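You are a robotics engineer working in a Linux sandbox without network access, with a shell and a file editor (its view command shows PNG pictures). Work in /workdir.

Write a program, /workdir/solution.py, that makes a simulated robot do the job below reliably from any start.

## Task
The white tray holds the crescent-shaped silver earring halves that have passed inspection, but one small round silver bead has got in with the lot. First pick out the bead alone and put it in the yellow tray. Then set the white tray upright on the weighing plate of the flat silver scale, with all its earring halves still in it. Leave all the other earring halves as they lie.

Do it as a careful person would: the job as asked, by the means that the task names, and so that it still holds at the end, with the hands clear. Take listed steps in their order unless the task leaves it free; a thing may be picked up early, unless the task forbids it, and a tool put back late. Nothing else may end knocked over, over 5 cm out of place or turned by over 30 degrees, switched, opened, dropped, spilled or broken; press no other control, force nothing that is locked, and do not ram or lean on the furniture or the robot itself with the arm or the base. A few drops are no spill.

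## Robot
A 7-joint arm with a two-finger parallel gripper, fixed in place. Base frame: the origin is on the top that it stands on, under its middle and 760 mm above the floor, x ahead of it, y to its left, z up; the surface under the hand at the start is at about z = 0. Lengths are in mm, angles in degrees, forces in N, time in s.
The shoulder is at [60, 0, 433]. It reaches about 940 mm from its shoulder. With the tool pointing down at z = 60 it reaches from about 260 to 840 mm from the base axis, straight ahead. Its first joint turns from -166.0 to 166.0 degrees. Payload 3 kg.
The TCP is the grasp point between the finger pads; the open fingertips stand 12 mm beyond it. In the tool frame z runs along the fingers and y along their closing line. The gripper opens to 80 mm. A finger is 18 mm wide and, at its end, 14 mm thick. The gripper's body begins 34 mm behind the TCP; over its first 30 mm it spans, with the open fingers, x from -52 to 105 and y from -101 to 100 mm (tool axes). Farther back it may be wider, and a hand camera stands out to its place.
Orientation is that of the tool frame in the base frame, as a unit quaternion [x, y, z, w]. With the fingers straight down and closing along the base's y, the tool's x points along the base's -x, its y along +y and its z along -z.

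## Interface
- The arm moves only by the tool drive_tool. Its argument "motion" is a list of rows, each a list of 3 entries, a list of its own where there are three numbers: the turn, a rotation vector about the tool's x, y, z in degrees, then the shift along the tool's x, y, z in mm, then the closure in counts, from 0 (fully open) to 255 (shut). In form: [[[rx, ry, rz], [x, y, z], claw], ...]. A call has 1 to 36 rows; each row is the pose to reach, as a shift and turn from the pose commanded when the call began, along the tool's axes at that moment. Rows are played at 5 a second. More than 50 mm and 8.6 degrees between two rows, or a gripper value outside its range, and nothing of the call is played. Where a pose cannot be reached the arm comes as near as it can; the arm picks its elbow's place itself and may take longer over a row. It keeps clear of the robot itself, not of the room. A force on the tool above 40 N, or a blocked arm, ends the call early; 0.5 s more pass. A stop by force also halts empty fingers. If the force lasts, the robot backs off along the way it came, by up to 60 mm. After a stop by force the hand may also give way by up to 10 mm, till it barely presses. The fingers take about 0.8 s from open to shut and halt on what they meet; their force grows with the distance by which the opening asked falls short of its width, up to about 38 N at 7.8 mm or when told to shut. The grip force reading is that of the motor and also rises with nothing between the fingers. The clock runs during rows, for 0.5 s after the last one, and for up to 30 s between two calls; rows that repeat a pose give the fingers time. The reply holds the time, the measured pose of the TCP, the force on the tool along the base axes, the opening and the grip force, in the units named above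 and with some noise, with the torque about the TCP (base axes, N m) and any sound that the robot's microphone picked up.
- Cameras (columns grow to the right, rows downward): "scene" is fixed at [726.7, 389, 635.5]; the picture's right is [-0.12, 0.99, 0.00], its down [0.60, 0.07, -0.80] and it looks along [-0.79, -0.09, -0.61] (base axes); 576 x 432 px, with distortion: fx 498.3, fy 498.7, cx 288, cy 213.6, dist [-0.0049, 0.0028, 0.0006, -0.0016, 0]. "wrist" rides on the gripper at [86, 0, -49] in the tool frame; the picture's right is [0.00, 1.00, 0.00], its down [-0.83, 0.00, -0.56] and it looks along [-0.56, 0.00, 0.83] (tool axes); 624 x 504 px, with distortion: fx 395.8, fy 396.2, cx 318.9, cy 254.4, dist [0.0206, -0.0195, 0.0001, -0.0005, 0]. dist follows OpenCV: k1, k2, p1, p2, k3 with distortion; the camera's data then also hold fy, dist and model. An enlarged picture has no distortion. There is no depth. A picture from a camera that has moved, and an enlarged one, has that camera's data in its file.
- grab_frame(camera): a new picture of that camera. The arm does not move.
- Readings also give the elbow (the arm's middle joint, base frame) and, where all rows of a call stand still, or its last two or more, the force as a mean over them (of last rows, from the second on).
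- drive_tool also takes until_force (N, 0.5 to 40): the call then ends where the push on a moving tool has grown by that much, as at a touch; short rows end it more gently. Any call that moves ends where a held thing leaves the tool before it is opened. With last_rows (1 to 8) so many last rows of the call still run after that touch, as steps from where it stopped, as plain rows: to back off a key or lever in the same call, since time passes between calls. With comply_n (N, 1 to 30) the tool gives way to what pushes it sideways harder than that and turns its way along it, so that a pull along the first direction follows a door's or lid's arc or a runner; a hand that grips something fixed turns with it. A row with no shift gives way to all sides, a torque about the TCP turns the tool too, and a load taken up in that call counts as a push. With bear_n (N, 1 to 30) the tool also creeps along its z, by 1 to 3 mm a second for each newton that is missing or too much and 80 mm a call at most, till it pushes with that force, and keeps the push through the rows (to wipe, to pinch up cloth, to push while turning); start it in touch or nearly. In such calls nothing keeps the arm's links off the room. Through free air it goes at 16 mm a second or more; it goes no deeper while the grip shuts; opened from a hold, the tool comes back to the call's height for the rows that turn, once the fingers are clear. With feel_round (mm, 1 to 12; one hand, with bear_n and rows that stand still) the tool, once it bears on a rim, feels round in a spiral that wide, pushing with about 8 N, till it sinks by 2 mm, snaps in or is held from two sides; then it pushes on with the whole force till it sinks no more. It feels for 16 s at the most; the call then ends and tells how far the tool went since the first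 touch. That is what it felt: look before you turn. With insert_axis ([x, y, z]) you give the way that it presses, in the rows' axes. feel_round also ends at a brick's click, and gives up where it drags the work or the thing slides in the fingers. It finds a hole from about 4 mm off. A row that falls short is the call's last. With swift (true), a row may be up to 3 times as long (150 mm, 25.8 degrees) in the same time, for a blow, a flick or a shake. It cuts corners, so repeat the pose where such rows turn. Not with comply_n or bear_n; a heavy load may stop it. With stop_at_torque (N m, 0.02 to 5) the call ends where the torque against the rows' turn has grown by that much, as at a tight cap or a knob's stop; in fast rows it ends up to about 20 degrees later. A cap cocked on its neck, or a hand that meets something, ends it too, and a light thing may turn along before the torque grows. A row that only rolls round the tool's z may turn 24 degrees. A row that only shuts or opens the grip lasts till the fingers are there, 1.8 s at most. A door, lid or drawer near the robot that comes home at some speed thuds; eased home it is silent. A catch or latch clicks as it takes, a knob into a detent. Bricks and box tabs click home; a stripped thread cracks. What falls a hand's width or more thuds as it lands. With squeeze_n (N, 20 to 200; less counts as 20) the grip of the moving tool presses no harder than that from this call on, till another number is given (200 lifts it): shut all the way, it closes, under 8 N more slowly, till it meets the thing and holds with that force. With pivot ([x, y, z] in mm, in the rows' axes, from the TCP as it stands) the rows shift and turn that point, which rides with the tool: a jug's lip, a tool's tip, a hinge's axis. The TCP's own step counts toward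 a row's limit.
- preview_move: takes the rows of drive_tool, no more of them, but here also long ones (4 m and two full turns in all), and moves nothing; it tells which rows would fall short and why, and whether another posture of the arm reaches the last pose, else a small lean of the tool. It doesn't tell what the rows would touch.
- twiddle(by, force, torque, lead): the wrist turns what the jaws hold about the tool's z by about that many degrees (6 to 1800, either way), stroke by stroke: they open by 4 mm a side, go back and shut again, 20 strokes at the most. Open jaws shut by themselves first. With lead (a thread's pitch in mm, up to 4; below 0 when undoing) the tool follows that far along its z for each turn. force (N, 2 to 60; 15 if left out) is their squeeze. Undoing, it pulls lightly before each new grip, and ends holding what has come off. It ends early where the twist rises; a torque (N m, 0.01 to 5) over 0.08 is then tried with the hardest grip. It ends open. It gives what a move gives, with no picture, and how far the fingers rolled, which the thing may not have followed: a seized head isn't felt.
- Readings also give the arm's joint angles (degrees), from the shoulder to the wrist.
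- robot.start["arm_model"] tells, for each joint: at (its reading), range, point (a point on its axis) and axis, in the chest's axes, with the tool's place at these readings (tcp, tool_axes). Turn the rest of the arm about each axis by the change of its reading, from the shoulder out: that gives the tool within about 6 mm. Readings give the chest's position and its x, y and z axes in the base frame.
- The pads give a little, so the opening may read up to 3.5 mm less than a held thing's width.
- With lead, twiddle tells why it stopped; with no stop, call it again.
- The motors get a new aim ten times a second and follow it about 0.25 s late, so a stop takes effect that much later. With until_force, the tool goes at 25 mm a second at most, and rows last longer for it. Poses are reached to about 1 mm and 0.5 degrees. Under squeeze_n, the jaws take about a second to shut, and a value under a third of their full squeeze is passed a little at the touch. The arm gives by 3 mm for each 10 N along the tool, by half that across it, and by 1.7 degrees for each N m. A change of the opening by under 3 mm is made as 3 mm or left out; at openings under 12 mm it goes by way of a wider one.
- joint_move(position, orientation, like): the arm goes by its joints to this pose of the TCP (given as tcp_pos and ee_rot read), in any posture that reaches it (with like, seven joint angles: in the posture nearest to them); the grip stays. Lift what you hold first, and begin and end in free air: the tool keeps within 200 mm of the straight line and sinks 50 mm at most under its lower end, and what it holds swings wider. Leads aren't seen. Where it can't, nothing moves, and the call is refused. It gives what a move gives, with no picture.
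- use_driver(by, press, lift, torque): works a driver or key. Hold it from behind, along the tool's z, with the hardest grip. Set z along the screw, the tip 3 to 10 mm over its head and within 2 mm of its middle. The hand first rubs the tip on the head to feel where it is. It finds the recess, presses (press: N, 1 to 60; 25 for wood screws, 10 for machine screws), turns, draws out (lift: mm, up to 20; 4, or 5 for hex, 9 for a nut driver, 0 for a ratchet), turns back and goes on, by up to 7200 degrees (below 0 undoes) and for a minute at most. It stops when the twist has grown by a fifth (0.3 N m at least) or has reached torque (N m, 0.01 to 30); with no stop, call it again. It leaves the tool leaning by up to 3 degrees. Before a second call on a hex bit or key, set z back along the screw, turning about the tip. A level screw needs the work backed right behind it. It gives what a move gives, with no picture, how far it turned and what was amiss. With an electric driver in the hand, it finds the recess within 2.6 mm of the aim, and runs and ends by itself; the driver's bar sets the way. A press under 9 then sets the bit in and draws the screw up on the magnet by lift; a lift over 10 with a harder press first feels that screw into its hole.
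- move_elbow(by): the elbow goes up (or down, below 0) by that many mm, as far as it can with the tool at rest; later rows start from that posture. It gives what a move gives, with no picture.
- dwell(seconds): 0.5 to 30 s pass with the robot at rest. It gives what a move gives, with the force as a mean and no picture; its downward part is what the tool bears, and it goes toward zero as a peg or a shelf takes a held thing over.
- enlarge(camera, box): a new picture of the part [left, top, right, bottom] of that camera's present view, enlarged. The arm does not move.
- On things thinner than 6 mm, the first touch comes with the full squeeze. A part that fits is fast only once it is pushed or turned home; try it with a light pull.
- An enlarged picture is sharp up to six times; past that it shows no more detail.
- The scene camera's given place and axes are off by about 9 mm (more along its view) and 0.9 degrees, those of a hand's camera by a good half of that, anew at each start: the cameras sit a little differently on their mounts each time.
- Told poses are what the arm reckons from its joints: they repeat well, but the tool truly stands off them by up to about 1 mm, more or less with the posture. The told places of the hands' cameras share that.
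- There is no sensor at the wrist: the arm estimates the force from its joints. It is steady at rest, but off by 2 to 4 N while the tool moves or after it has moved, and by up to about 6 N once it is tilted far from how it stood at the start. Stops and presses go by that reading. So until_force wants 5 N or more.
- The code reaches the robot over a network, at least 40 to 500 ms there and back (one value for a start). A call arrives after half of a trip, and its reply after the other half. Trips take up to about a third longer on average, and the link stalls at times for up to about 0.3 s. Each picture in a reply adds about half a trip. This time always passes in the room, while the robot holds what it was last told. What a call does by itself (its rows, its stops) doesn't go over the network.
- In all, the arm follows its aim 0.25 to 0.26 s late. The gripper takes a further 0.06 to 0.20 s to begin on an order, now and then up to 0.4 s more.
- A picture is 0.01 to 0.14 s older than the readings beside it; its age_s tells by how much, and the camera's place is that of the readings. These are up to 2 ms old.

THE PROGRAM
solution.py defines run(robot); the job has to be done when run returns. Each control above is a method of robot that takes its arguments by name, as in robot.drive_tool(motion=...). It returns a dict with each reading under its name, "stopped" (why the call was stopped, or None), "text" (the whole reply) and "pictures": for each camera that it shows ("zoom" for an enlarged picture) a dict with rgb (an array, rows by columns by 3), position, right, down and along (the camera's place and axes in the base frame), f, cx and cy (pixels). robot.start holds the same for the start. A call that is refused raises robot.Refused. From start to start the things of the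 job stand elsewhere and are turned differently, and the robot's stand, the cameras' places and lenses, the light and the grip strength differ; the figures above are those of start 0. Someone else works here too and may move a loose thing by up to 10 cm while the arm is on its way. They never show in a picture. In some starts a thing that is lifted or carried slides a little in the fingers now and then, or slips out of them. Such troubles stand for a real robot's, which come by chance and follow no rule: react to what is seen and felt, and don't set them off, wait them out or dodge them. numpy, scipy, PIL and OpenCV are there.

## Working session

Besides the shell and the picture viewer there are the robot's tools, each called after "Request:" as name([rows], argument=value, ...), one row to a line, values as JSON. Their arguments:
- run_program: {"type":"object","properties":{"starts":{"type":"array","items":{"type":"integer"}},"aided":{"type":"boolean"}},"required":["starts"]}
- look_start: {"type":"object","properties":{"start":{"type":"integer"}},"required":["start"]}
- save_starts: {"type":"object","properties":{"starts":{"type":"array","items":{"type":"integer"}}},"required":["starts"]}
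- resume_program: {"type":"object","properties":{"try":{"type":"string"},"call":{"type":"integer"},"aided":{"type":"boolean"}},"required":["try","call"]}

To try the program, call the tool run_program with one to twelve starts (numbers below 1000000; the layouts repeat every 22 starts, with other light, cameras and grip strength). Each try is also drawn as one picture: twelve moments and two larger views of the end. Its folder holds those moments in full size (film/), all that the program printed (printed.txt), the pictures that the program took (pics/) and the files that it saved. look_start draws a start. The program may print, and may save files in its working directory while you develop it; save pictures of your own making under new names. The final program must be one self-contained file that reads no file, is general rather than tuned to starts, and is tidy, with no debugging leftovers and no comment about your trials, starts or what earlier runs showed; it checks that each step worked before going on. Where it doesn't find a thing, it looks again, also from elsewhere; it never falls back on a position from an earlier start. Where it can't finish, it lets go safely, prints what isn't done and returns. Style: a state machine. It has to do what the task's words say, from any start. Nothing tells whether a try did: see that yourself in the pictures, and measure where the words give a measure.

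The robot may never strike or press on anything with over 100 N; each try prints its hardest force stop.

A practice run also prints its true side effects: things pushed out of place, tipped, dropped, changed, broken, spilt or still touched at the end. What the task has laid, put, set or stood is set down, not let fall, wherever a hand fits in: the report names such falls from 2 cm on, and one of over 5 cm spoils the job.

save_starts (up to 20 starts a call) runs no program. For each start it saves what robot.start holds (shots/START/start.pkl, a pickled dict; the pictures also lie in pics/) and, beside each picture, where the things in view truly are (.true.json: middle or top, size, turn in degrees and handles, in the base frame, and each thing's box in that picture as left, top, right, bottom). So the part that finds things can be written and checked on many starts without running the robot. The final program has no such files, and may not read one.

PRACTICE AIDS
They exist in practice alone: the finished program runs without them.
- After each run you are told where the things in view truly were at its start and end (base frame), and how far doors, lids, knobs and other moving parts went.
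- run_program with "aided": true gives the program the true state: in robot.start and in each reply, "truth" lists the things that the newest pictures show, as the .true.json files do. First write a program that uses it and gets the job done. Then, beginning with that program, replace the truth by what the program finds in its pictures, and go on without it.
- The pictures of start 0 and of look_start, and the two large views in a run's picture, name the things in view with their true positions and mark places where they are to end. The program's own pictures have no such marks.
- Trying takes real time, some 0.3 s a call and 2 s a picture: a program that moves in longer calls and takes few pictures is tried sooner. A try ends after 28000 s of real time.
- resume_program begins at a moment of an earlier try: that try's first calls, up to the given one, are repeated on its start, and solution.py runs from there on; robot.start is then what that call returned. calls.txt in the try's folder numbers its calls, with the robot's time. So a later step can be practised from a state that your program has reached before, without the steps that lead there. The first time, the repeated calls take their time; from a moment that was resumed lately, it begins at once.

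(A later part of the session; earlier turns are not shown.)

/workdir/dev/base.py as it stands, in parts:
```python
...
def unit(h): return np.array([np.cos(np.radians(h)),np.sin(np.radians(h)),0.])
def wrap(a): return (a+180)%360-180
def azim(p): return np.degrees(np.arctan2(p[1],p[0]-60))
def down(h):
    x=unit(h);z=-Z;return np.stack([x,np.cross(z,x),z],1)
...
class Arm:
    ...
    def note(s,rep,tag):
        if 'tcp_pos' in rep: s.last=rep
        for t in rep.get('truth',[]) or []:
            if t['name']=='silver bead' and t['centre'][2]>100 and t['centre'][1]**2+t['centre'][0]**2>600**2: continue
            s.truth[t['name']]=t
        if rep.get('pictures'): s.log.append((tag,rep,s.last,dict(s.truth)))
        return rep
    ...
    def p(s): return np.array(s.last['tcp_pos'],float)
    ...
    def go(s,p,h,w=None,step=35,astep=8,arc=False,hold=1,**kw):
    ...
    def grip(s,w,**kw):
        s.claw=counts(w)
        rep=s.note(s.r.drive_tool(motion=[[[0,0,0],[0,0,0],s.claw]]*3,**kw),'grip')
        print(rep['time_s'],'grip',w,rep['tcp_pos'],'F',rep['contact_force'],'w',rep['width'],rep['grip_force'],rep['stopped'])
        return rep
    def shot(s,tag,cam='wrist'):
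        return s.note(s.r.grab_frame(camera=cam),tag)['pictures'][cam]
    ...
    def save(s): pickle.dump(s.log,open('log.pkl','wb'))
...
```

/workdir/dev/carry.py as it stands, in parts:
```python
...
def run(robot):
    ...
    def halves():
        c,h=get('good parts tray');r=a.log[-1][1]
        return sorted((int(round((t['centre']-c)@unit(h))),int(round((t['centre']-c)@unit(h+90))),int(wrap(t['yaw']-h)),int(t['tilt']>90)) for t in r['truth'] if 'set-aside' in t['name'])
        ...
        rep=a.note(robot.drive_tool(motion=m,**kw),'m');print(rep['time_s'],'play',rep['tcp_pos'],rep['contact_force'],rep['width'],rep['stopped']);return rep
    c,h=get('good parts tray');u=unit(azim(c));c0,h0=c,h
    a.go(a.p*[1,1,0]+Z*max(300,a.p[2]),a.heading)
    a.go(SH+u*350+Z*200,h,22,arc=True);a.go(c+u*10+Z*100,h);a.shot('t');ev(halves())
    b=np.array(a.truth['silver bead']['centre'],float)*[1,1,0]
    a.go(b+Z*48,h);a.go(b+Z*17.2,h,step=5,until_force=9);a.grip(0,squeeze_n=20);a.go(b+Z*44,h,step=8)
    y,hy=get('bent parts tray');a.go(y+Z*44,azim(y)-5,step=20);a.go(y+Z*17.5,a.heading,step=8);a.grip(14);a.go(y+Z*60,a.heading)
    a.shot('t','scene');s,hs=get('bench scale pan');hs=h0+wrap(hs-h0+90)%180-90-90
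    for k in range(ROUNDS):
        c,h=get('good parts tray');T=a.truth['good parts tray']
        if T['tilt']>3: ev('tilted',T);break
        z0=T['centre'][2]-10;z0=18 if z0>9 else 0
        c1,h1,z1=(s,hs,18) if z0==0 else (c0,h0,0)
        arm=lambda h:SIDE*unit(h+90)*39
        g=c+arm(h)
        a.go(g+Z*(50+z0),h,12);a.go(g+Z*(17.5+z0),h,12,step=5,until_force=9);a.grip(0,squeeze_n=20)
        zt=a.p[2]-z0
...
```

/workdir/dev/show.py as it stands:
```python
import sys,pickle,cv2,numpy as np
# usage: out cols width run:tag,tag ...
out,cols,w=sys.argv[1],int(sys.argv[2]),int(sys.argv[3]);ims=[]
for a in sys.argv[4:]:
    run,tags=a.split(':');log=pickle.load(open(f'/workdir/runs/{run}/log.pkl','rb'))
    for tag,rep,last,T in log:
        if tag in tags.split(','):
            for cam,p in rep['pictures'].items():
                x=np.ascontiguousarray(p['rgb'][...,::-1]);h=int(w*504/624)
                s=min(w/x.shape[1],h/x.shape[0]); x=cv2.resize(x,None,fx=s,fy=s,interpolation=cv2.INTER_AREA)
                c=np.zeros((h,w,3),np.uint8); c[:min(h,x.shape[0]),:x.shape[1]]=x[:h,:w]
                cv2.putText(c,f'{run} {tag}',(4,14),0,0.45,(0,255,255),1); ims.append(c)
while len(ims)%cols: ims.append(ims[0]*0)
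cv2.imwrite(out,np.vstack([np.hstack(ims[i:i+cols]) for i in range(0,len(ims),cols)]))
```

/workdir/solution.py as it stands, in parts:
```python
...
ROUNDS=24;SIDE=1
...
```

Request:
run_program(starts=[3,6,10], aided=true)

```text
start 3: the program ran to its end; ended at 39 s after 22 calls; force stops 0; side effects: group half was pushed out of place; picture: runs/018_start3/film.png
truly, at the start (base frame, mm): silver bead middle [269.0, 181.0, 9.0], turned 45.0 degrees; bent parts tray middle [410.0, 321.0, 10.0], turned 46.0 degrees; good parts tray middle [269.0, 177.0, 10.0], turned 48.0 degrees; bench scale pan top [446.0, 97.0, 18.0], turned 47.0 degrees; set-aside earring half middle [272.0, 218.0, 5.0], turned -95.0 degrees; magnifying glass middle [329.0, 407.0, 9.0], turned 60.0 degrees; recast drawer middle [599.0, 451.0, 178.0], slid to 0.0 (shut 0.0, open 105.0); broken parts tray middle [195.0, 251.0, 10.0], turned 41.0 degrees; samples drawer middle [599.0, 451.0, 126.0], slid to 0.0 (shut 0.0, open 105.0); set-aside earring half middle [253.0, 140.0, 5.0], turned 45.0 degrees; parts shovel middle [536.0, 283.0, 7.0], turned -23.0 degrees; bent drawer middle [666.0, 383.0, 178.0], slid to 0.0 (shut 0.0, open 105.0); lid middle [484.0, 548.0, 51.0], turned 49.0 degrees; gold drawer middle [599.0, 451.0, 74.0], slid to 0.0 (shut 0.0, open 105.0); beads drawer middle [666.0, 383.0, 126.0], slid to 0.0 (shut 0.0, open 105.0); bench scale middle [460.0, 85.0, 9.0], turned 47.0 degrees
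truly, at the end (base frame, mm): silver bead middle [410.0, 322.0, 9.0], turned 36.0 degrees; bent parts tray middle [410.0, 321.0, 10.0], turned 46.0 degrees; good parts tray middle [349.0, 140.0, 26.0], turned 26.0 degrees; bench scale pan top [446.0, 97.0, 18.0], turned 47.0 degrees; set-aside earring half middle [364.0, 181.0, 16.0], turned -117.0 degrees; set-aside earring half middle [303.0, 133.0, 12.0], turned 21.0 degrees; set-aside earring half middle [315.0, 155.0, 10.0], turned 171.0 degrees; set-aside earring half middle [300.0, 148.0, 9.0], turned 139.0 degrees; bench scale middle [460.0, 85.0, 9.0], turned 47.0 degrees; tweezers leaf middle [404.0, -23.0, 4.0], turned to -0.0 degrees (shut 0.0, open 6.0); steel tweezers middle [394.0, -20.0, 4.0], turned 123.0 degrees; broken parts tray middle [195.0, 251.0, 10.0], turned 41.0 degrees; bench scale tare button middle [560.0, 66.0, 19.0], slid to -0.0 (shut 0.0, open 2.0); parts shovel middle [536.0, 283.0, 7.0], turned -23.0 degrees; steel weighing dish middle [605.0, 145.0, 15.0], turned 45.0 degrees; rejected broken earring half middle [318.0, -118.0, 1.0], turned 175.0 degrees
truly, parts that move: recast drawer slides from 0 (shut) to 105 (open) mm: 0 at the start, 0 to 0 on the way, 0 at the end; samples drawer slides from 0 (shut) to 105 (open) mm: 0 at the start, 0 to 0 on the way, 0 at the end; bent drawer slides from 0 (shut) to 105 (open) mm: 0 at the start, 0 to 0 on the way, 0 at the end; gold drawer slides from 0 (shut) to 105 (open) mm: 0 at the start, 0 to 0 on the way, 0 at the end; beads drawer slides from 0 (shut) to 105 (open) mm: 0 at the start, 0 to 0 on the way, 0 at the end; tweezers leaf turns from 0 (shut) to 6 (open) degrees: -0 at the start, -0 to -0 on the way, -0 at the end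; bench scale tare button slides from 0 (shut) to 2 (open) mm: -0 at the start, -0 to -0 on the way, -0 at the end

start 6: the program crashed; ended at 184 s after 116 calls; force stops 0; side effects: group half was pushed out of place; good tray is still touched; picture: runs/018_start6/film.png
truly, at the start (base frame, mm): silver bead middle [304.0, 216.0, 9.0], turned 45.0 degrees; bent parts tray middle [389.0, 304.0, 10.0], turned 43.0 degrees; good parts tray middle [304.0, 212.0, 10.0], turned 48.0 degrees; bench scale pan top [482.0, 132.0, 18.0], turned 47.0 degrees; bench scale middle [495.0, 120.0, 9.0], turned 47.0 degrees; bench scale tare button middle [595.0, 102.0, 19.0], slid to -0.0 (shut 0.0, open 2.0); tweezers leaf middle [439.0, 12.0, 4.0], turned to -0.0 degrees (shut 0.0, open 6.0); steel tweezers middle [430.0, 15.0, 4.0], turned 123.0 degrees; steel weighing dish middle [640.0, 180.0, 15.0], turned 45.0 degrees; set-aside earring half middle [289.0, 175.0, 5.0], turned 45.0 degrees; set-aside earring half middle [270.0, 189.0, 5.0], turned 115.0 degrees; parts shovel middle [572.0, 318.0, 7.0], turned -23.0 degrees; rose drawer middle [769.0, 351.0, 178.0], slid to 0.0 (shut 0.0, open 105.0); bent drawer middle [702.0, 419.0, 178.0], slid to 0.0 (shut 0.0, open 105.0); broken parts tray middle [230.0, 286.0, 10.0], turned 41.0 degrees; rings drawer middle [769.0, 351.0, 126.0], slid to 0.0 (shut 0.0, open 105.0)
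truly, at the end (base frame, mm): silver bead middle [390.0, 304.0, 9.0], turned 38.0 degrees; bent parts tray middle [389.0, 304.0, 10.0], turned 43.0 degrees; good parts tray middle [483.0, 133.0, 28.0], turned -44.0 degrees; bench scale pan top [482.0, 132.0, 18.0], turned 47.0 degrees; set-aside earring half middle [520.0, 120.0, 23.0], turned 169.0 degrees; bench scale middle [495.0, 120.0, 9.0], turned 47.0 degrees; set-aside earring half middle [445.0, 153.0, 23.0], turned 29.0 degrees; set-aside earring half middle [441.0, 142.0, 23.0], turned 173.0 degrees; steel weighing dish middle [640.0, 180.0, 15.0], turned 45.0 degrees; parts shovel middle [572.0, 318.0, 7.0], turned -23.0 degrees; tweezers leaf middle [439.0, 12.0, 4.0], turned to -0.0 degrees (shut 0.0, open 6.0); steel tweezers middle [430.0, 15.0, 4.0], turned 123.0 degrees; broken parts tray middle [230.0, 286.0, 10.0], turned 41.0 degrees; magnifying glass middle [364.0, 442.0, 9.0], turned 60.0 degrees
truly, parts that move: bench scale tare button slides from 0 (shut) to 2 (open) mm: -0 at the start, -0 to -0 on the way, -0 at the end; tweezers leaf turns from 0 (shut) to 6 (open) degrees: -0 at the start, -0 to -0 on the way, -0 at the end; rose drawer slides from 0 (shut) to 105 (open) mm: 0 at the start, 0 to 0 on the way, 0 at the end; bent drawer slides from 0 (shut) to 105 (open) mm: 0 at the start, 0 to 0 on the way, 0 at the end; rings drawer slides from 0 (shut) to 105 (open) mm: 0 at the start, 0 to 0 on the way, 0 at the end; beads drawer slides from 0 (shut) to 105 (open) mm: 0 at the start, 0 to 0 on the way, 0 at the end; plated drawer slides from 0 (shut) to 105 (open) mm: 0 at the start, 0 to 0 on the way, 0 at the end; black drawer slides from 0 (shut) to 105 (open) mm: 0 at the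 start, 0 to 0 on the way, 0 at the end
Traceback (most recent call last):
  File "solution.py", line 115, in run
    rep=play(way);a.shot('t');T=a.truth['good parts tray'];o=f"{T['centre'][2]-10-a.p[2]+zt:.0f}/{T['tilt']} Fz{rep['contact_force'][2]}"
  File "solution.py", line 93, in play
    rep=a.note(robot.drive_tool(motion=m,**kw),'m');print(rep['time_s'],'play',rep['tcp_pos'],rep['contact_force'],rep['width'],rep['stopped']);return rep
               ~~~~~~~~~~~~~~~~^^^^^^^^^^^^^^^
Refused: row 5 steps farther than a row can; nothing moved

start 10: the program ran to its end; ended at 202 s after 130 calls; force stops 0; side effects: none; picture: runs/018_start10/film.png
truly, at the start (base frame, mm): silver bead middle [304.0, 216.0, 9.0], turned 45.0 degrees; bent parts tray middle [389.0, 304.0, 10.0], turned 43.0 degrees; good parts tray middle [304.0, 212.0, 10.0], turned 48.0 degrees; bench scale pan top [482.0, 132.0, 18.0], turned 47.0 degrees; magnifying glass middle [364.0, 442.0, 9.0], turned 60.0 degrees; broken parts tray middle [230.0, 286.0, 10.0], turned 41.0 degrees; set-aside earring half middle [308.0, 253.0, 5.0], turned -95.0 degrees; lid middle [520.0, 583.0, 51.0], turned 49.0 degrees; recast drawer middle [634.0, 486.0, 178.0], slid to 0.0 (shut 0.0, open 105.0); set-aside earring half middle [263.0, 213.0, 5.0], turned -165.0 degrees; packing box middle [520.0, 583.0, 26.0], turned 49.0 degrees; samples drawer middle [634.0, 486.0, 126.0], slid to 0.0 (shut 0.0, open 105.0); set-aside earring half middle [270.0, 189.0, 5.0], turned 115.0 degrees; set-aside earring half middle [289.0, 175.0, 5.0], turned 45.0 degrees; gold drawer middle [634.0, 486.0, 74.0], slid to 0.0 (shut 0.0, open 105.0)
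truly, at the end (base frame, mm): silver bead middle [389.0, 304.0, 9.0], turned 36.0 degrees; bent parts tray middle [389.0, 304.0, 10.0], turned 43.0 degrees; good parts tray middle [392.0, 180.0, 26.0], turned 26.0 degrees; bench scale pan top [482.0, 132.0, 18.0], turned 47.0 degrees; set-aside earring half middle [408.0, 223.0, 16.0], turned -105.0 degrees; set-aside earring half middle [344.0, 177.0, 11.0], turned 11.0 degrees; set-aside earring half middle [350.0, 192.0, 10.0], turned 138.0 degrees; set-aside earring half middle [341.0, 185.0, 9.0], turned 85.0 degrees; bench scale middle [495.0, 120.0, 9.0], turned 47.0 degrees; tweezers leaf middle [439.0, 12.0, 4.0], turned to -0.0 degrees (shut 0.0, open 6.0); steel tweezers middle [430.0, 15.0, 4.0], turned 123.0 degrees; broken parts tray middle [230.0, 286.0, 10.0], turned 41.0 degrees; parts shovel middle [572.0, 318.0, 7.0], turned -23.0 degrees; rejected broken earring half middle [364.0, -81.0, 1.0], turned -115.0 degrees; rejected broken earring half middle [354.0, -82.0, 1.0], turned 175.0 degrees; magnifying glass middle [364.0, 442.0, 9.0], turned 60.0 degrees
truly, parts that move: recast drawer slides from 0 (shut) to 105 (open) mm: 0 at the start, 0 to 0 on the way, 0 at the end; samples drawer slides from 0 (shut) to 105 (open) mm: 0 at the start, 0 to 0 on the way, 0 at the end; gold drawer slides from 0 (shut) to 105 (open) mm: 0 at the start, 0 to 0 on the way, 0 at the end; tweezers leaf turns from 0 (shut) to 6 (open) degrees: -0 at the start, -0 to -0 on the way, -0 at the end; bench scale tare button slides from 0 (shut) to 2 (open) mm: -0 at the start, -0 to -0 on the way, -0 at the end; black drawer slides from 0 (shut) to 105 (open) mm: 0 at the start, 0 to 0 on the way, 0 at the end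; beads drawer slides from 0 (shut) to 105 (open) mm: 0 at the start, 0 to 0 on the way, 0 at the end; bent drawer slides from 0 (shut) to 105 (open) mm: 0 at the start, 0 to 0 on the way, 0 at the end
```

```bash
cd /workdir && for s in 3 6 10; do echo == $s; cut -c1-170 runs/018_start$s/ev.txt; done; grep play runs/018_start10/dbg.txt | head -4
```

```text
== 3
[(-41, 11, 67, 0), (-38, -13, -3, 0), (-27, 30, 147, 0), (32, 25, -143, 0)]
up   -5/13 Fz-0.4 stopped in row 8: the held thing left the tool; th [(-44, 14, -5, 0), (-41, 29, 113, 0), (-24, 28, 145, 0), (31, 30, -143, 0)]
tilted {'name': 'good parts tray', 'centre': [349.0, 140.0, 26.0], 'size': [110.0, 80.0, 20.0], 'yaw': 26.0, 'tilt': 17, 'foot_top_z': [0.0, 52.0]}
== 6
[(-40, 10, 67, 0), (-38, -14, -3, 0), (-26, 30, 147, 0), (33, 24, -143, 0)]
up   -3/0 Fz3.8 [(-41, 10, 67, 0), (-38, -14, -3, 0), (-27, 31, 147, 0), (33, 25, -143, 0)]
back -8/0 Fz25.5 [(-40, 10, 66, 0), (-38, -14, -3, 0), (-25, 29, 146, 0), (34, 25, -141, 0)]
up   -1/0 Fz-1.5 [(-40, 1, 70, 0), (-28, -20, -109, 1), (-24, 27, 147, 0), (35, 22, -143, 0)]
back -1/0 Fz0.5 [(-40, 1, 71, 0), (-28, -21, -108, 1), (-24, 27, 147, 0), (35, 22, -143, 0)]
up   1/0 Fz-0.6 [(-40, 0, 71, 0), (-28, -20, -108, 1), (-23, 26, 147, 0), (35, 22, -143, 0)]
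back -2/0 Fz14.8 [(-40, 1, 71, 0), (-28, -20, -108, 1), (-23, 27, 146, 0), (35, 22, -143, 0)]
up   -2/0 Fz-0.9 [(-41, -10, 73, 0), (-36, -20, -143, 0), (-23, 25, 147, 0), (35, 18, -147, 0)]
back -0/0 Fz-0.8 [(-42, -11, 73, 0), (-36, -21, -143, 0), (-23, 25, 147, 0), (36, 17, -147, 0)]
up   -6/0 Fz13.3 [(-41, -10, 72, 0), (-37, -21, -143, 0), (-23, 25, 147, 0), (35, 18, -147, 0)]
back -8/0 Fz18.2 [(-41, -11, 73, 0), (-36, -21, -143, 0), (-23, 24, 147, 0), (36, 17, -147, 0)]
up   -5/0 Fz9.0 [(-41, -12, 73, 0), (-36, -23, -143, 0), (-24, 23, 147, 0), (35, 17, -147, 0)]
== 10
[(-40, 10, 67, 0), (-38, -14, -3, 0), (-27, 31, 147, 0), (33, 24, -143, 0)]
up   -3/0 Fz5.7 [(-41, 10, 67, 0), (-38, -14, -3, 0), (-27, 31, 147, 0), (33, 25, -143, 0)]
back -3/0 Fz9.2 [(-40, 10, 67, 0), (-38, -14, -3, 0), (-27, 31, 147, 0), (33, 24, -143, 0)]
up   -10/0 Fz22.1 [(-44, 14, 63, 0), (-41, -11, -3, 0), (-37, 31, 123, 0), (32, 34, -129, 0)]
back -6/0 Fz10.7 [(-44, 14, 62, 0), (-41, -10, -4, 0), (-37, 31, 122, 0), (33, 34, -129, 0)]
up   0/0 Fz-0.5 [(-44, 14, 63, 0), (-40, -11, -3, 0), (-36, 30, 123, 0), (33, 34, -129, 0)]
back -3/0 Fz4.5 [(-44, 14, 63, 0), (-40, -11, -3, 0), (-36, 31, 123, 0), (34, 34, -129, 0)]
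up   -2/0 Fz4.1 [(-44, 14, 63, 0), (-40, -10, -3, 0), (-36, 30, 123, 0), (33, 35, -128, 0)]
back -2/0 Fz12.8 [(-44, 13, 62, 0), (-40, -11, -4, 0), (-36, 30, 123, 0), (34, 33, -129, 0)]
up   -1/0 Fz-0.2 [(-44, 14, 62, 0), (-41, -11, -4, 0), (-36, 30, 123, 0), (33, 34, -129, 0)]
back -2/0 Fz2.8 [(-43, 14, 62, 0), (-40, -11, -4, 0), (-35, 30, 123, 0), (34, 33, -130, 0)]
up   0/0 Fz-0.4 [(-44, 14, 62, 0), (-41, -11, -5, 0), (-36, 30, 122, 0), (34, 33, -130, 0)]
back -3/0 Fz14.2 [(-43, 12, 62, 0), (-41, -11, -4, 0), (-35, 29, 123, 0), (34, 33, -129, 0)]
up   -3/8 Fz0.0 stopped in row 8: the held thing left the tool; th [(-44, 18, -15, 0), (-44, 27, 59, 0), (-32, 29, 112, 0), (33, 32, -131, 0)]
tilted {'name': 'good parts tray', 'centre': [392.0, 180.0, 26.0], 'size': [110.0, 80.0, 20.0], 'yaw': 26.0, 'tilt': 17, 'foot_top_z': [0.0, 53.0]}
32.6 play [509.4, 161.9, 38.2] [-2.5, -0.5, 5.7] 2.4 None
46.4 play [274.8, 237.7, 20.2] [-0.4, -2.2, 9.2] 2.2 None
60.5 play [511.6, 161.8, 45.2] [-3.2, 3.0, 22.1] 2.1 None
74.1 play [275.1, 238.8, 24.1] [-0.8, -2.0, 10.7] 2.2 None
```

```bash
cd /workdir && cat > dev/span.py <<'EOF'
import builtins
_f=open('dbg.txt','w');_g=open('ev.txt','w')
def print(*a): builtins.print(*a,file=_f,flush=True)
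def ev(*a): builtins.print(*a,file=_g,flush=True)
def run(robot):
    a=Arm(robot)
    try: job(a,robot)
    finally: a.save()
def job(a,robot):
    def get(n):
        T=a.truth[n];c=np.array(T.get('centre',T.get('top')),float);h=T['yaw']
        if abs(wrap(h-azim(c)+30))>90:h+=180
        return c*[1,1,0],h
    def play(way,**kw):
        p0,R0=a.p,a.R
        m=[[Rot.from_matrix(R0.T@R).as_rotvec(degrees=True).tolist(),(R0.T@(q-p0)).tolist(),a.claw] for q,R in way]
        rep=a.note(robot.drive_tool(motion=m,**kw),'m');return rep
    def tell(tag):
        a.shot(tag);T=a.truth['good parts tray'];r=a.last
        ev(tag,r['tcp_pos'],'F',r['contact_force'],'T',r['ft_torque'],'w',r['width'],r['grip_force'],T['centre'],T['yaw'],T['tilt'],(r['stopped'] or '')[:30])
    c,h=get('good parts tray');u=unit(azim(c))
    a.go(a.p*[1,1,0]+Z*max(300,a.p[2]),a.heading)
    a.go(SH+u*350+Z*200,h,80,arc=True);a.go(c+u*10+Z*100,h);p=a.shot('t')
    a.note(robot.enlarge(camera='wrist',box=[0,340,200,500]),'finger')
    for k in range(3):
        c,h=get('good parts tray');L=unit(h+90)
        def pose(gap,depth,th):
            R=down(h)@Rot.from_euler('x',th,degrees=True).as_matrix()
            tip=c-L*(40+gap)+Z*(20-depth)
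            s=np.sign(R[:,1]@-L)
            return tip-R@[0,s*40,12],R
        th=4 if (down(h)@Rot.from_euler('x',4,degrees=True).as_matrix())[2,1]*np.sign(down(h)[:,1]@-L)<0 else -4
        a.go(c-L*4+Z*50,h,80)
        play([pose(4,-12,th)]*2+[pose(4,-5,th),pose(4,0,th),pose(4,2.5,th),pose(4,2.5,th)]);tell('beside')
        play([pose(g,2.5,th) for g in (3,2,1,0,-1,-1.5,-1.5)]);tell('pushed')
        play([pose(-1.5-0.1*i,2.5,th*(1-i/4)) for i in (1,2,3,4,4)],until_force=10);tell('level')
        play([pose(-2,d,0) for d in (4,6,9,12,15,18,18)],until_force=12);tell('down')
        if a.p[2]<17:
            a.grip(0,squeeze_n=20);tell('shut');a.go(a.p+Z*20,h,step=5);tell('lift');a.go(a.p-Z*20,h,step=5);a.grip(80);tell('open')
        a.go(a.p+Z*30,h,step=5);tell('out')
EOF
cat dev/base.py dev/span.py > solution.py
```

```text
(no output)
```

Request:
run_program(starts=[2], aided=true)

```text
start 2: the program ran to its end; ended at 40 s after 38 calls; force stops 0; side effects: none; picture: runs/019_start2/film.png
truly, at the start (base frame, mm): silver bead middle [304.0, 216.0, 9.0], turned 45.0 degrees; bent parts tray middle [411.0, 310.0, 10.0], turned -130.0 degrees; good parts tray middle [304.0, 212.0, 10.0], turned 48.0 degrees; bench scale pan top [482.0, 132.0, 18.0], turned 47.0 degrees; recast drawer middle [635.0, 486.0, 178.0], slid to 0.0 (shut 0.0, open 105.0); bent drawer middle [702.0, 419.0, 178.0], slid to 0.0 (shut 0.0, open 105.0); samples drawer middle [635.0, 486.0, 126.0], slid to 0.0 (shut 0.0, open 105.0); beads drawer middle [702.0, 419.0, 126.0], slid to 0.0 (shut 0.0, open 105.0); parts shovel middle [572.0, 318.0, 7.0], turned -23.0 degrees; rose drawer middle [769.0, 351.0, 178.0], slid to 0.0 (shut 0.0, open 105.0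); small parts chest middle [704.0, 421.0, 108.0], turned -45.0 degrees; gold drawer middle [635.0, 486.0, 74.0], slid to 0.0 (shut 0.0, open 105.0); black drawer middle [702.0, 419.0, 74.0], slid to 0.0 (shut 0.0, open 105.0); rings drawer middle [769.0, 351.0, 126.0], slid to 0.0 (shut 0.0, open 105.0); magnifying glass middle [364.0, 442.0, 9.0], turned 60.0 degrees; bench scale middle [495.0, 120.0, 9.0], turned 47.0 degrees
truly, at the end (base frame, mm): silver bead middle [298.0, 222.0, 9.0], turned 45.0 degrees; bent parts tray middle [411.0, 310.0, 10.0], turned -130.0 degrees; good parts tray middle [298.0, 218.0, 10.0], turned 48.0 degrees; set-aside earring half middle [282.0, 182.0, 5.0], turned 45.0 degrees; set-aside earring half middle [301.0, 259.0, 5.0], turned -95.0 degrees; set-aside earring half middle [263.0, 195.0, 5.0], turned 115.0 degrees; set-aside earring half middle [257.0, 219.0, 5.0], turned -165.0 degrees; broken parts tray middle [230.0, 286.0, 10.0], turned 41.0 degrees; bench scale middle [495.0, 120.0, 9.0], turned 47.0 degrees; magnifying glass middle [364.0, 442.0, 9.0], turned 60.0 degrees; parts shovel middle [572.0, 318.0, 7.0], turned -23.0 degrees; steel weighing dish middle [640.0, 180.0, 15.0], turned 45.0 degrees; lid middle [520.0, 583.0, 51.0], turned 49.0 degrees; packing box middle [520.0, 583.0, 26.0], turned 49.0 degrees; gold drawer middle [635.0, 486.0, 74.0], slid to 0.0 (shut 0.0, open 105.0); plated drawer middle [635.0, 486.0, 22.0], slid to 0.0 (shut 0.0, open 105.0)
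truly, parts that move: recast drawer slides from 0 (shut) to 105 (open) mm: 0 at the start, 0 to 0 on the way, 0 at the end; bent drawer slides from 0 (shut) to 105 (open) mm: 0 at the start, 0 to 0 on the way, 0 at the end; samples drawer slides from 0 (shut) to 105 (open) mm: 0 at the start, 0 to 0 on the way, 0 at the end; beads drawer slides from 0 (shut) to 105 (open) mm: 0 at the start, 0 to 0 on the way, 0 at the end; rose drawer slides from 0 (shut) to 105 (open) mm: 0 at the start, 0 to 0 on the way, 0 at the end; gold drawer slides from 0 (shut) to 105 (open) mm: 0 at the start, 0 to 0 on the way, 0 at the end; black drawer slides from 0 (shut) to 105 (open) mm: 0 at the start, 0 to 0 on the way, 0 at the end; rings drawer slides from 0 (shut) to 105 (open) mm: 0 at the start, 0 to 0 on the way, 0 at the end
```

```bash
cd /workdir && cat runs/019_start2/ev.txt | cut -c1-200;  python3 dev/show.py /tmp/a.png 4 400 019_start2:finger,pushed,down,lift
```

```text
beside [307.9, 209.4, 32.3] F [-1.2, 3.3, 2.7] T [-0.37, -0.14, 0.05] w 80.0 0.1 [304.0, 212.0, 10.0] 48.0 0 
pushed [303.3, 211.8, 32.1] F [0.2, 1.0, 0.7] T [-0.1, 0.01, 0.03] w 80.0 0.1 [303.0, 213.0, 10.0] 48.0 0 
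level [303.3, 213.6, 31.7] F [-0.4, 0.8, 7.1] T [-0.03, 0.17, 0.06] w 79.8 0.2 [302.0, 214.0, 11.0] 48.0 2 
down [302.9, 213.9, 30.8] F [-1.5, 1.7, 1.5] T [-0.22, -0.12, 0.18] w 80.0 0.1 [303.0, 214.0, 10.0] 48.0 0 stopped in row 3: the force on
out [302.2, 213.4, 60.9] F [-1.7, 0.1, 0.5] T [0.0, -0.11, 0.24] w 80.0 0.2 [302.0, 214.0, 10.0] 48.0 0 
beside [305.7, 211.0, 32.3] F [2.0, 0.2, 2.8] T [0.09, 0.38, 0.25] w 80.0 0.1 [302.0, 214.0, 10.0] 48.0 0 
pushed [302.3, 214.6, 32.7] F [-0.4, -0.8, 2.2] T [0.11, 0.07, 0.21] w 80.0 0.1 [301.0, 215.0, 10.0] 48.0 0 
level [300.6, 215.2, 31.7] F [-1.9, 0.1, 7.4] T [0.07, 0.12, 0.29] w 79.8 0.3 [300.0, 216.0, 12.0] 48.0 2 
down [300.9, 215.7, 31.8] F [-0.6, 1.7, 5.8] T [-0.07, 0.1, 0.26] w 80.0 0.0 [300.0, 216.0, 10.0] 48.0 0 stopped in row 3: the force on
out [300.2, 215.2, 60.7] F [-0.6, 1.4, 0.1] T [-0.29, 0.06, 0.09] w 80.0 0.1 [300.0, 216.0, 10.0] 48.0 0 
beside [303.8, 212.5, 32.1] F [0.4, 0.9, 5.2] T [-0.29, 0.2, 0.24] w 80.0 0.1 [300.0, 216.0, 10.0] 48.0 0 
pushed [299.2, 216.4, 32.2] F [0.4, 0.9, 3.7] T [-0.2, 0.14, 0.16] w 80.0 0.2 [298.0, 218.0, 10.0] 48.0 0 
level [299.4, 216.9, 31.7] F [0.6, -0.8, 5.9] T [0.0, 0.62, 0.15] w 79.8 0.1 [298.0, 218.0, 10.0] 48.0 0 
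down [298.3, 218.2, 30.9] F [-0.9, 2.9, 3.2] T [-0.33, 0.19, 0.09] w 80.0 0.0 [298.0, 218.0, 10.0] 48.0 0 stopped in row 3: the force on
out [298.1, 218.1, 61.5] F [1.4, 0.7, 0.3] T [-0.18, 0.35, -0.01] w 80.0 0.0 [298.0, 218.0, 10.0] 48.0 0 
```

View /tmp/a.png

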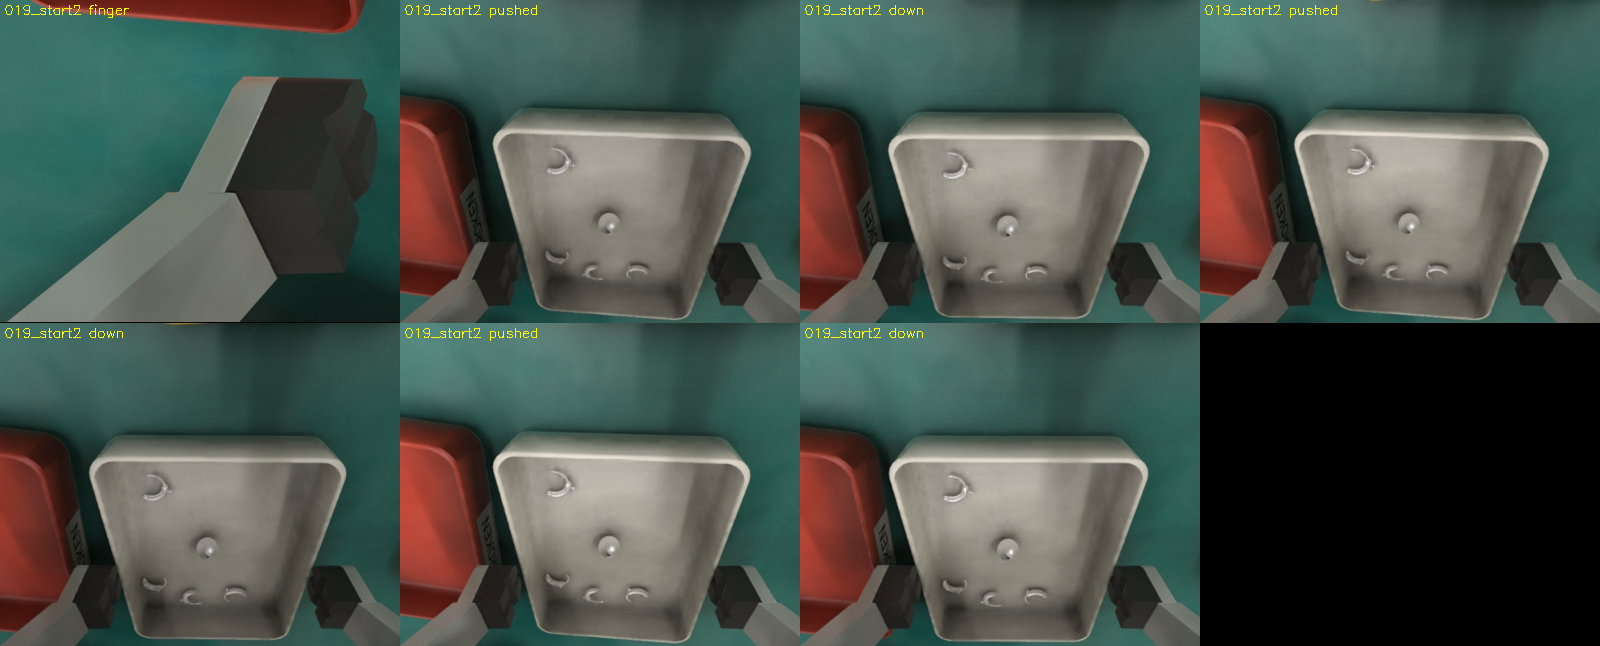

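```bash
cd /workdir && python3 - <<'EOF'
s=open('dev/carry.py').read()
i=s.index("    for k in range(ROUNDS):")
s=s[:i]+'''    def state():
        a.shot('t');T=a.truth['good parts tray'];return f"{T['centre'][2]-10-a.p[2]+zt:.0f}/{T['tilt']}"
    for k in range(ROUNDS):
        c,h=get('good parts tray');T=a.truth['good parts tray']
        if T['tilt']>3: ev('tilted',T);break
        z0=T['centre'][2]-10;z0=18 if z0>9 else 0
        arm=lambda h:SIDE*unit(h+90)*39
        g=c+arm(h)
        a.go(g+Z*(50+z0),h,12);a.go(g+Z*(17.5+z0),h,12,step=5,until_force=9);a.grip(0,squeeze_n=20)
        zt=a.p[2]-z0;o=[]
        if z0==0:
            a.go(g+Z*(zt+23),h,step=10);a.go(s+arm(hs+45)+Z*(zt+21),hs+45,step=30);o.append('mount '+state())
        else:
            a.go(g+Z*(zt+18+CL),h,step=10);o.append(state())
            for q,hh in ((s+unit(hs)*-25,hs+60),(s+unit(hs)*20,hs),(s+unit(hs)*-25,hs+60),(s,hs+10)):
                rep=a.go(q+arm(hh)+Z*(zt+18+CL),hh,step=25);o.append(state())
                if rep['stopped']: o.append(rep['stopped'][:40]);break
        a.go(a.p*[1,1,0]+Z*(zt+16),a.heading,step=2,until_force=7)
        a.grip(12);a.go(a.p*[1,1,0]+Z*75,a.heading);c,h=get('good parts tray');a.go(c+unit(azim(c))*10+Z*115,h);a.shot('t')
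        ev(' '.join(o),halves());a.log=a.log[-1:]
'''
open('dev/hover.py','w').write(s)
EOF
(cat dev/base.py; echo "ROUNDS=16;SIDE=1;CL=2.5"; cat dev/hover.py) > solution.py
```

```text
(no output)
```

Request:
run_program(starts=[3,6,10], aided=true)

```text
start 3: the program ran to its end; ended at 400 s after 294 calls; force stops 0; side effects: none; picture: runs/020_start3/film.png
truly, at the start (base frame, mm): silver bead middle [269.0, 181.0, 9.0], turned 45.0 degrees; bent parts tray middle [410.0, 321.0, 10.0], turned 46.0 degrees; good parts tray middle [269.0, 177.0, 10.0], turned 48.0 degrees; bench scale pan top [446.0, 97.0, 18.0], turned 47.0 degrees; set-aside earring half middle [272.0, 218.0, 5.0], turned -95.0 degrees; magnifying glass middle [329.0, 407.0, 9.0], turned 60.0 degrees; recast drawer middle [599.0, 451.0, 178.0], slid to 0.0 (shut 0.0, open 105.0); broken parts tray middle [195.0, 251.0, 10.0], turned 41.0 degrees; samples drawer middle [599.0, 451.0, 126.0], slid to 0.0 (shut 0.0, open 105.0); set-aside earring half middle [253.0, 140.0, 5.0], turned 45.0 degrees; parts shovel middle [536.0, 283.0, 7.0], turned -23.0 degrees; bent drawer middle [666.0, 383.0, 178.0], slid to 0.0 (shut 0.0, open 105.0); lid middle [484.0, 548.0, 51.0], turned 49.0 degrees; gold drawer middle [599.0, 451.0, 74.0], slid to 0.0 (shut 0.0, open 105.0); beads drawer middle [666.0, 383.0, 126.0], slid to 0.0 (shut 0.0, open 105.0); bench scale middle [460.0, 85.0, 9.0], turned 47.0 degrees
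truly, at the end (base frame, mm): silver bead middle [410.0, 321.0, 9.0], turned 36.0 degrees; bent parts tray middle [410.0, 321.0, 10.0], turned 46.0 degrees; good parts tray middle [447.0, 98.0, 28.0], turned -33.0 degrees; bench scale pan top [446.0, 97.0, 18.0], turned 47.0 degrees; set-aside earring half middle [487.0, 99.0, 23.0], turned -178.0 degrees; set-aside earring half middle [440.0, 135.0, 23.0], turned 111.0 degrees; set-aside earring half middle [418.0, 127.0, 23.0], turned 35.0 degrees; set-aside earring half middle [406.0, 107.0, 23.0], turned -34.0 degrees; bench scale middle [460.0, 85.0, 9.0], turned 47.0 degrees; bench scale tare button middle [560.0, 66.0, 19.0], slid to -0.0 (shut 0.0, open 2.0); tweezers leaf middle [404.0, -23.0, 4.0], turned to -0.0 degrees (shut 0.0, open 6.0); steel tweezers middle [394.0, -20.0, 4.0], turned 123.0 degrees; steel weighing dish middle [605.0, 145.0, 15.0], turned 45.0 degrees; parts shovel middle [536.0, 283.0, 7.0], turned -23.0 degrees; broken parts tray middle [195.0, 251.0, 10.0], turned 41.0 degrees; bent drawer middle [666.0, 383.0, 178.0], slid to 0.0 (shut 0.0, open 105.0)
truly, parts that move: recast drawer slides from 0 (shut) to 105 (open) mm: 0 at the start, 0 to 0 on the way, 0 at the end; samples drawer slides from 0 (shut) to 105 (open) mm: 0 at the start, 0 to 0 on the way, 0 at the end; bent drawer slides from 0 (shut) to 105 (open) mm: 0 at the start, 0 to 0 on the way, 0 at the end; gold drawer slides from 0 (shut) to 105 (open) mm: 0 at the start, 0 to 0 on the way, 0 at the end; beads drawer slides from 0 (shut) to 105 (open) mm: 0 at the start, 0 to 0 on the way, 0 at the end; tweezers leaf turns from 0 (shut) to 6 (open) degrees: -0 at the start, -0 to -0 on the way, -0 at the end;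 bench scale tare button slides from 0 (shut) to 2 (open) mm: -0 at the start, -0 to -0 on the way, -0 at the end

start 6: the program ran to its end; ended at 369 s after 294 calls; force stops 0; side effects: none; picture: runs/020_start6/film.png
truly, at the start (base frame, mm): silver bead middle [304.0, 216.0, 9.0], turned 45.0 degrees; bent parts tray middle [389.0, 304.0, 10.0], turned 43.0 degrees; good parts tray middle [304.0, 212.0, 10.0], turned 48.0 degrees; bench scale pan top [482.0, 132.0, 18.0], turned 47.0 degrees; bench scale middle [495.0, 120.0, 9.0], turned 47.0 degrees; bench scale tare button middle [595.0, 102.0, 19.0], slid to -0.0 (shut 0.0, open 2.0); tweezers leaf middle [439.0, 12.0, 4.0], turned to -0.0 degrees (shut 0.0, open 6.0); steel tweezers middle [430.0, 15.0, 4.0], turned 123.0 degrees; steel weighing dish middle [640.0, 180.0, 15.0], turned 45.0 degrees; set-aside earring half middle [289.0, 175.0, 5.0], turned 45.0 degrees; set-aside earring half middle [270.0, 189.0, 5.0], turned 115.0 degrees; parts shovel middle [572.0, 318.0, 7.0], turned -23.0 degrees; rose drawer middle [769.0, 351.0, 178.0], slid to 0.0 (shut 0.0, open 105.0); bent drawer middle [702.0, 419.0, 178.0], slid to 0.0 (shut 0.0, open 105.0); broken parts tray middle [230.0, 286.0, 10.0], turned 41.0 degrees; rings drawer middle [769.0, 351.0, 126.0], slid to 0.0 (shut 0.0, open 105.0)
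truly, at the end (base frame, mm): silver bead middle [389.0, 305.0, 9.0], turned 38.0 degrees; bent parts tray middle [389.0, 304.0, 10.0], turned 43.0 degrees; good parts tray middle [477.0, 137.0, 28.0], turned -33.0 degrees; bench scale pan top [482.0, 132.0, 18.0], turned 47.0 degrees; set-aside earring half middle [517.0, 136.0, 23.0], turned -177.0 degrees; set-aside earring half middle [466.0, 164.0, 23.0], turned 111.0 degrees; set-aside earring half middle [446.0, 162.0, 23.0], turned 39.0 degrees; set-aside earring half middle [437.0, 145.0, 23.0], turned -35.0 degrees; bench scale middle [495.0, 120.0, 9.0], turned 47.0 degrees; bench scale tare button middle [595.0, 102.0, 19.0], slid to -0.0 (shut 0.0, open 2.0); tweezers leaf middle [439.0, 12.0, 4.0], turned to -0.0 degrees (shut 0.0, open 6.0); steel tweezers middle [430.0, 15.0, 4.0], turned 123.0 degrees; steel weighing dish middle [640.0, 180.0, 15.0], turned 45.0 degrees; parts shovel middle [572.0, 318.0, 7.0], turned -23.0 degrees; broken parts tray middle [230.0, 286.0, 10.0], turned 41.0 degrees; magnifying glass middle [364.0, 442.0, 9.0], turned 60.0 degrees
truly, parts that move: bench scale tare button slides from 0 (shut) to 2 (open) mm: -0 at the start, -0 to -0 on the way, -0 at the end; tweezers leaf turns from 0 (shut) to 6 (open) degrees: -0 at the start, -0 to -0 on the way, -0 at the end; rose drawer slides from 0 (shut) to 105 (open) mm: 0 at the start, 0 to 0 on the way, 0 at the end; bent drawer slides from 0 (shut) to 105 (open) mm: 0 at the start, 0 to 0 on the way, 0 at the end; rings drawer slides from 0 (shut) to 105 (open) mm: 0 at the start, 0 to 0 on the way, 0 at the end; beads drawer slides from 0 (shut) to 105 (open) mm: 0 at the start, 0 to 0 on the way, 0 at the end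; plated drawer slides from 0 (shut) to 105 (open) mm: 0 at the start, 0 to 0 on the way, 0 at the end; black drawer slides from 0 (shut) to 105 (open) mm: 0 at the start, 0 to 0 on the way, 0 at the end

start 10: the program ran to its end; ended at 369 s after 294 calls; force stops 0; side effects: none; picture: runs/020_start10/film.png
truly, at the start (base frame, mm): silver bead middle [304.0, 216.0, 9.0], turned 45.0 degrees; bent parts tray middle [389.0, 304.0, 10.0], turned 43.0 degrees; good parts tray middle [304.0, 212.0, 10.0], turned 48.0 degrees; bench scale pan top [482.0, 132.0, 18.0], turned 47.0 degrees; magnifying glass middle [364.0, 442.0, 9.0], turned 60.0 degrees; broken parts tray middle [230.0, 286.0, 10.0], turned 41.0 degrees; set-aside earring half middle [308.0, 253.0, 5.0], turned -95.0 degrees; lid middle [520.0, 583.0, 51.0], turned 49.0 degrees; recast drawer middle [634.0, 486.0, 178.0], slid to 0.0 (shut 0.0, open 105.0); set-aside earring half middle [263.0, 213.0, 5.0], turned -165.0 degrees; packing box middle [520.0, 583.0, 26.0], turned 49.0 degrees; samples drawer middle [634.0, 486.0, 126.0], slid to 0.0 (shut 0.0, open 105.0); set-aside earring half middle [270.0, 189.0, 5.0], turned 115.0 degrees; set-aside earring half middle [289.0, 175.0, 5.0], turned 45.0 degrees; gold drawer middle [634.0, 486.0, 74.0], slid to 0.0 (shut 0.0, open 105.0)
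truly, at the end (base frame, mm): silver bead middle [389.0, 304.0, 9.0], turned 43.0 degrees; bent parts tray middle [389.0, 304.0, 10.0], turned 43.0 degrees; good parts tray middle [483.0, 132.0, 28.0], turned -33.0 degrees; bench scale pan top [482.0, 132.0, 18.0], turned 47.0 degrees; set-aside earring half middle [523.0, 134.0, 23.0], turned -162.0 degrees; set-aside earring half middle [475.0, 169.0, 23.0], turned 107.0 degrees; set-aside earring half middle [452.0, 162.0, 23.0], turned 29.0 degrees; set-aside earring half middle [440.0, 143.0, 23.0], turned -40.0 degrees; bench scale middle [495.0, 120.0, 9.0], turned 47.0 degrees; bench scale tare button middle [595.0, 102.0, 19.0], slid to -0.0 (shut 0.0, open 2.0); tweezers leaf middle [439.0, 12.0, 4.0], turned to -0.0 degrees (shut 0.0, open 6.0); steel tweezers middle [430.0, 15.0, 4.0], turned 123.0 degrees; steel weighing dish middle [640.0, 180.0, 15.0], turned 45.0 degrees; parts shovel middle [572.0, 318.0, 7.0], turned -23.0 degrees; broken parts tray middle [230.0, 286.0, 10.0], turned 41.0 degrees; rings drawer middle [769.0, 352.0, 126.0], slid to 0.0 (shut 0.0, open 105.0)
truly, parts that move: recast drawer slides from 0 (shut) to 105 (open) mm: 0 at the start, 0 to 0 on the way, 0 at the end; samples drawer slides from 0 (shut) to 105 (open) mm: 0 at the start, 0 to 0 on the way, 0 at the end; gold drawer slides from 0 (shut) to 105 (open) mm: 0 at the start, 0 to 0 on the way, 0 at the end; tweezers leaf turns from 0 (shut) to 6 (open) degrees: -0 at the start, -0 to -0 on the way, -0 at the end; bench scale tare button slides from 0 (shut) to 2 (open) mm: -0 at the start, -0 to -0 on the way, -0 at the end; returns drawer slides from 0 (shut) to 105 (open) mm: 0 at the start, 0 to 0 on the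 way, 0 at the end; black drawer slides from 0 (shut) to 105 (open) mm: 0 at the start, 0 to 0 on the way, 0 at the end; beads drawer slides from 0 (shut) to 105 (open) mm: 0 at the start, 0 to 0 on the way, 0 at the end
```

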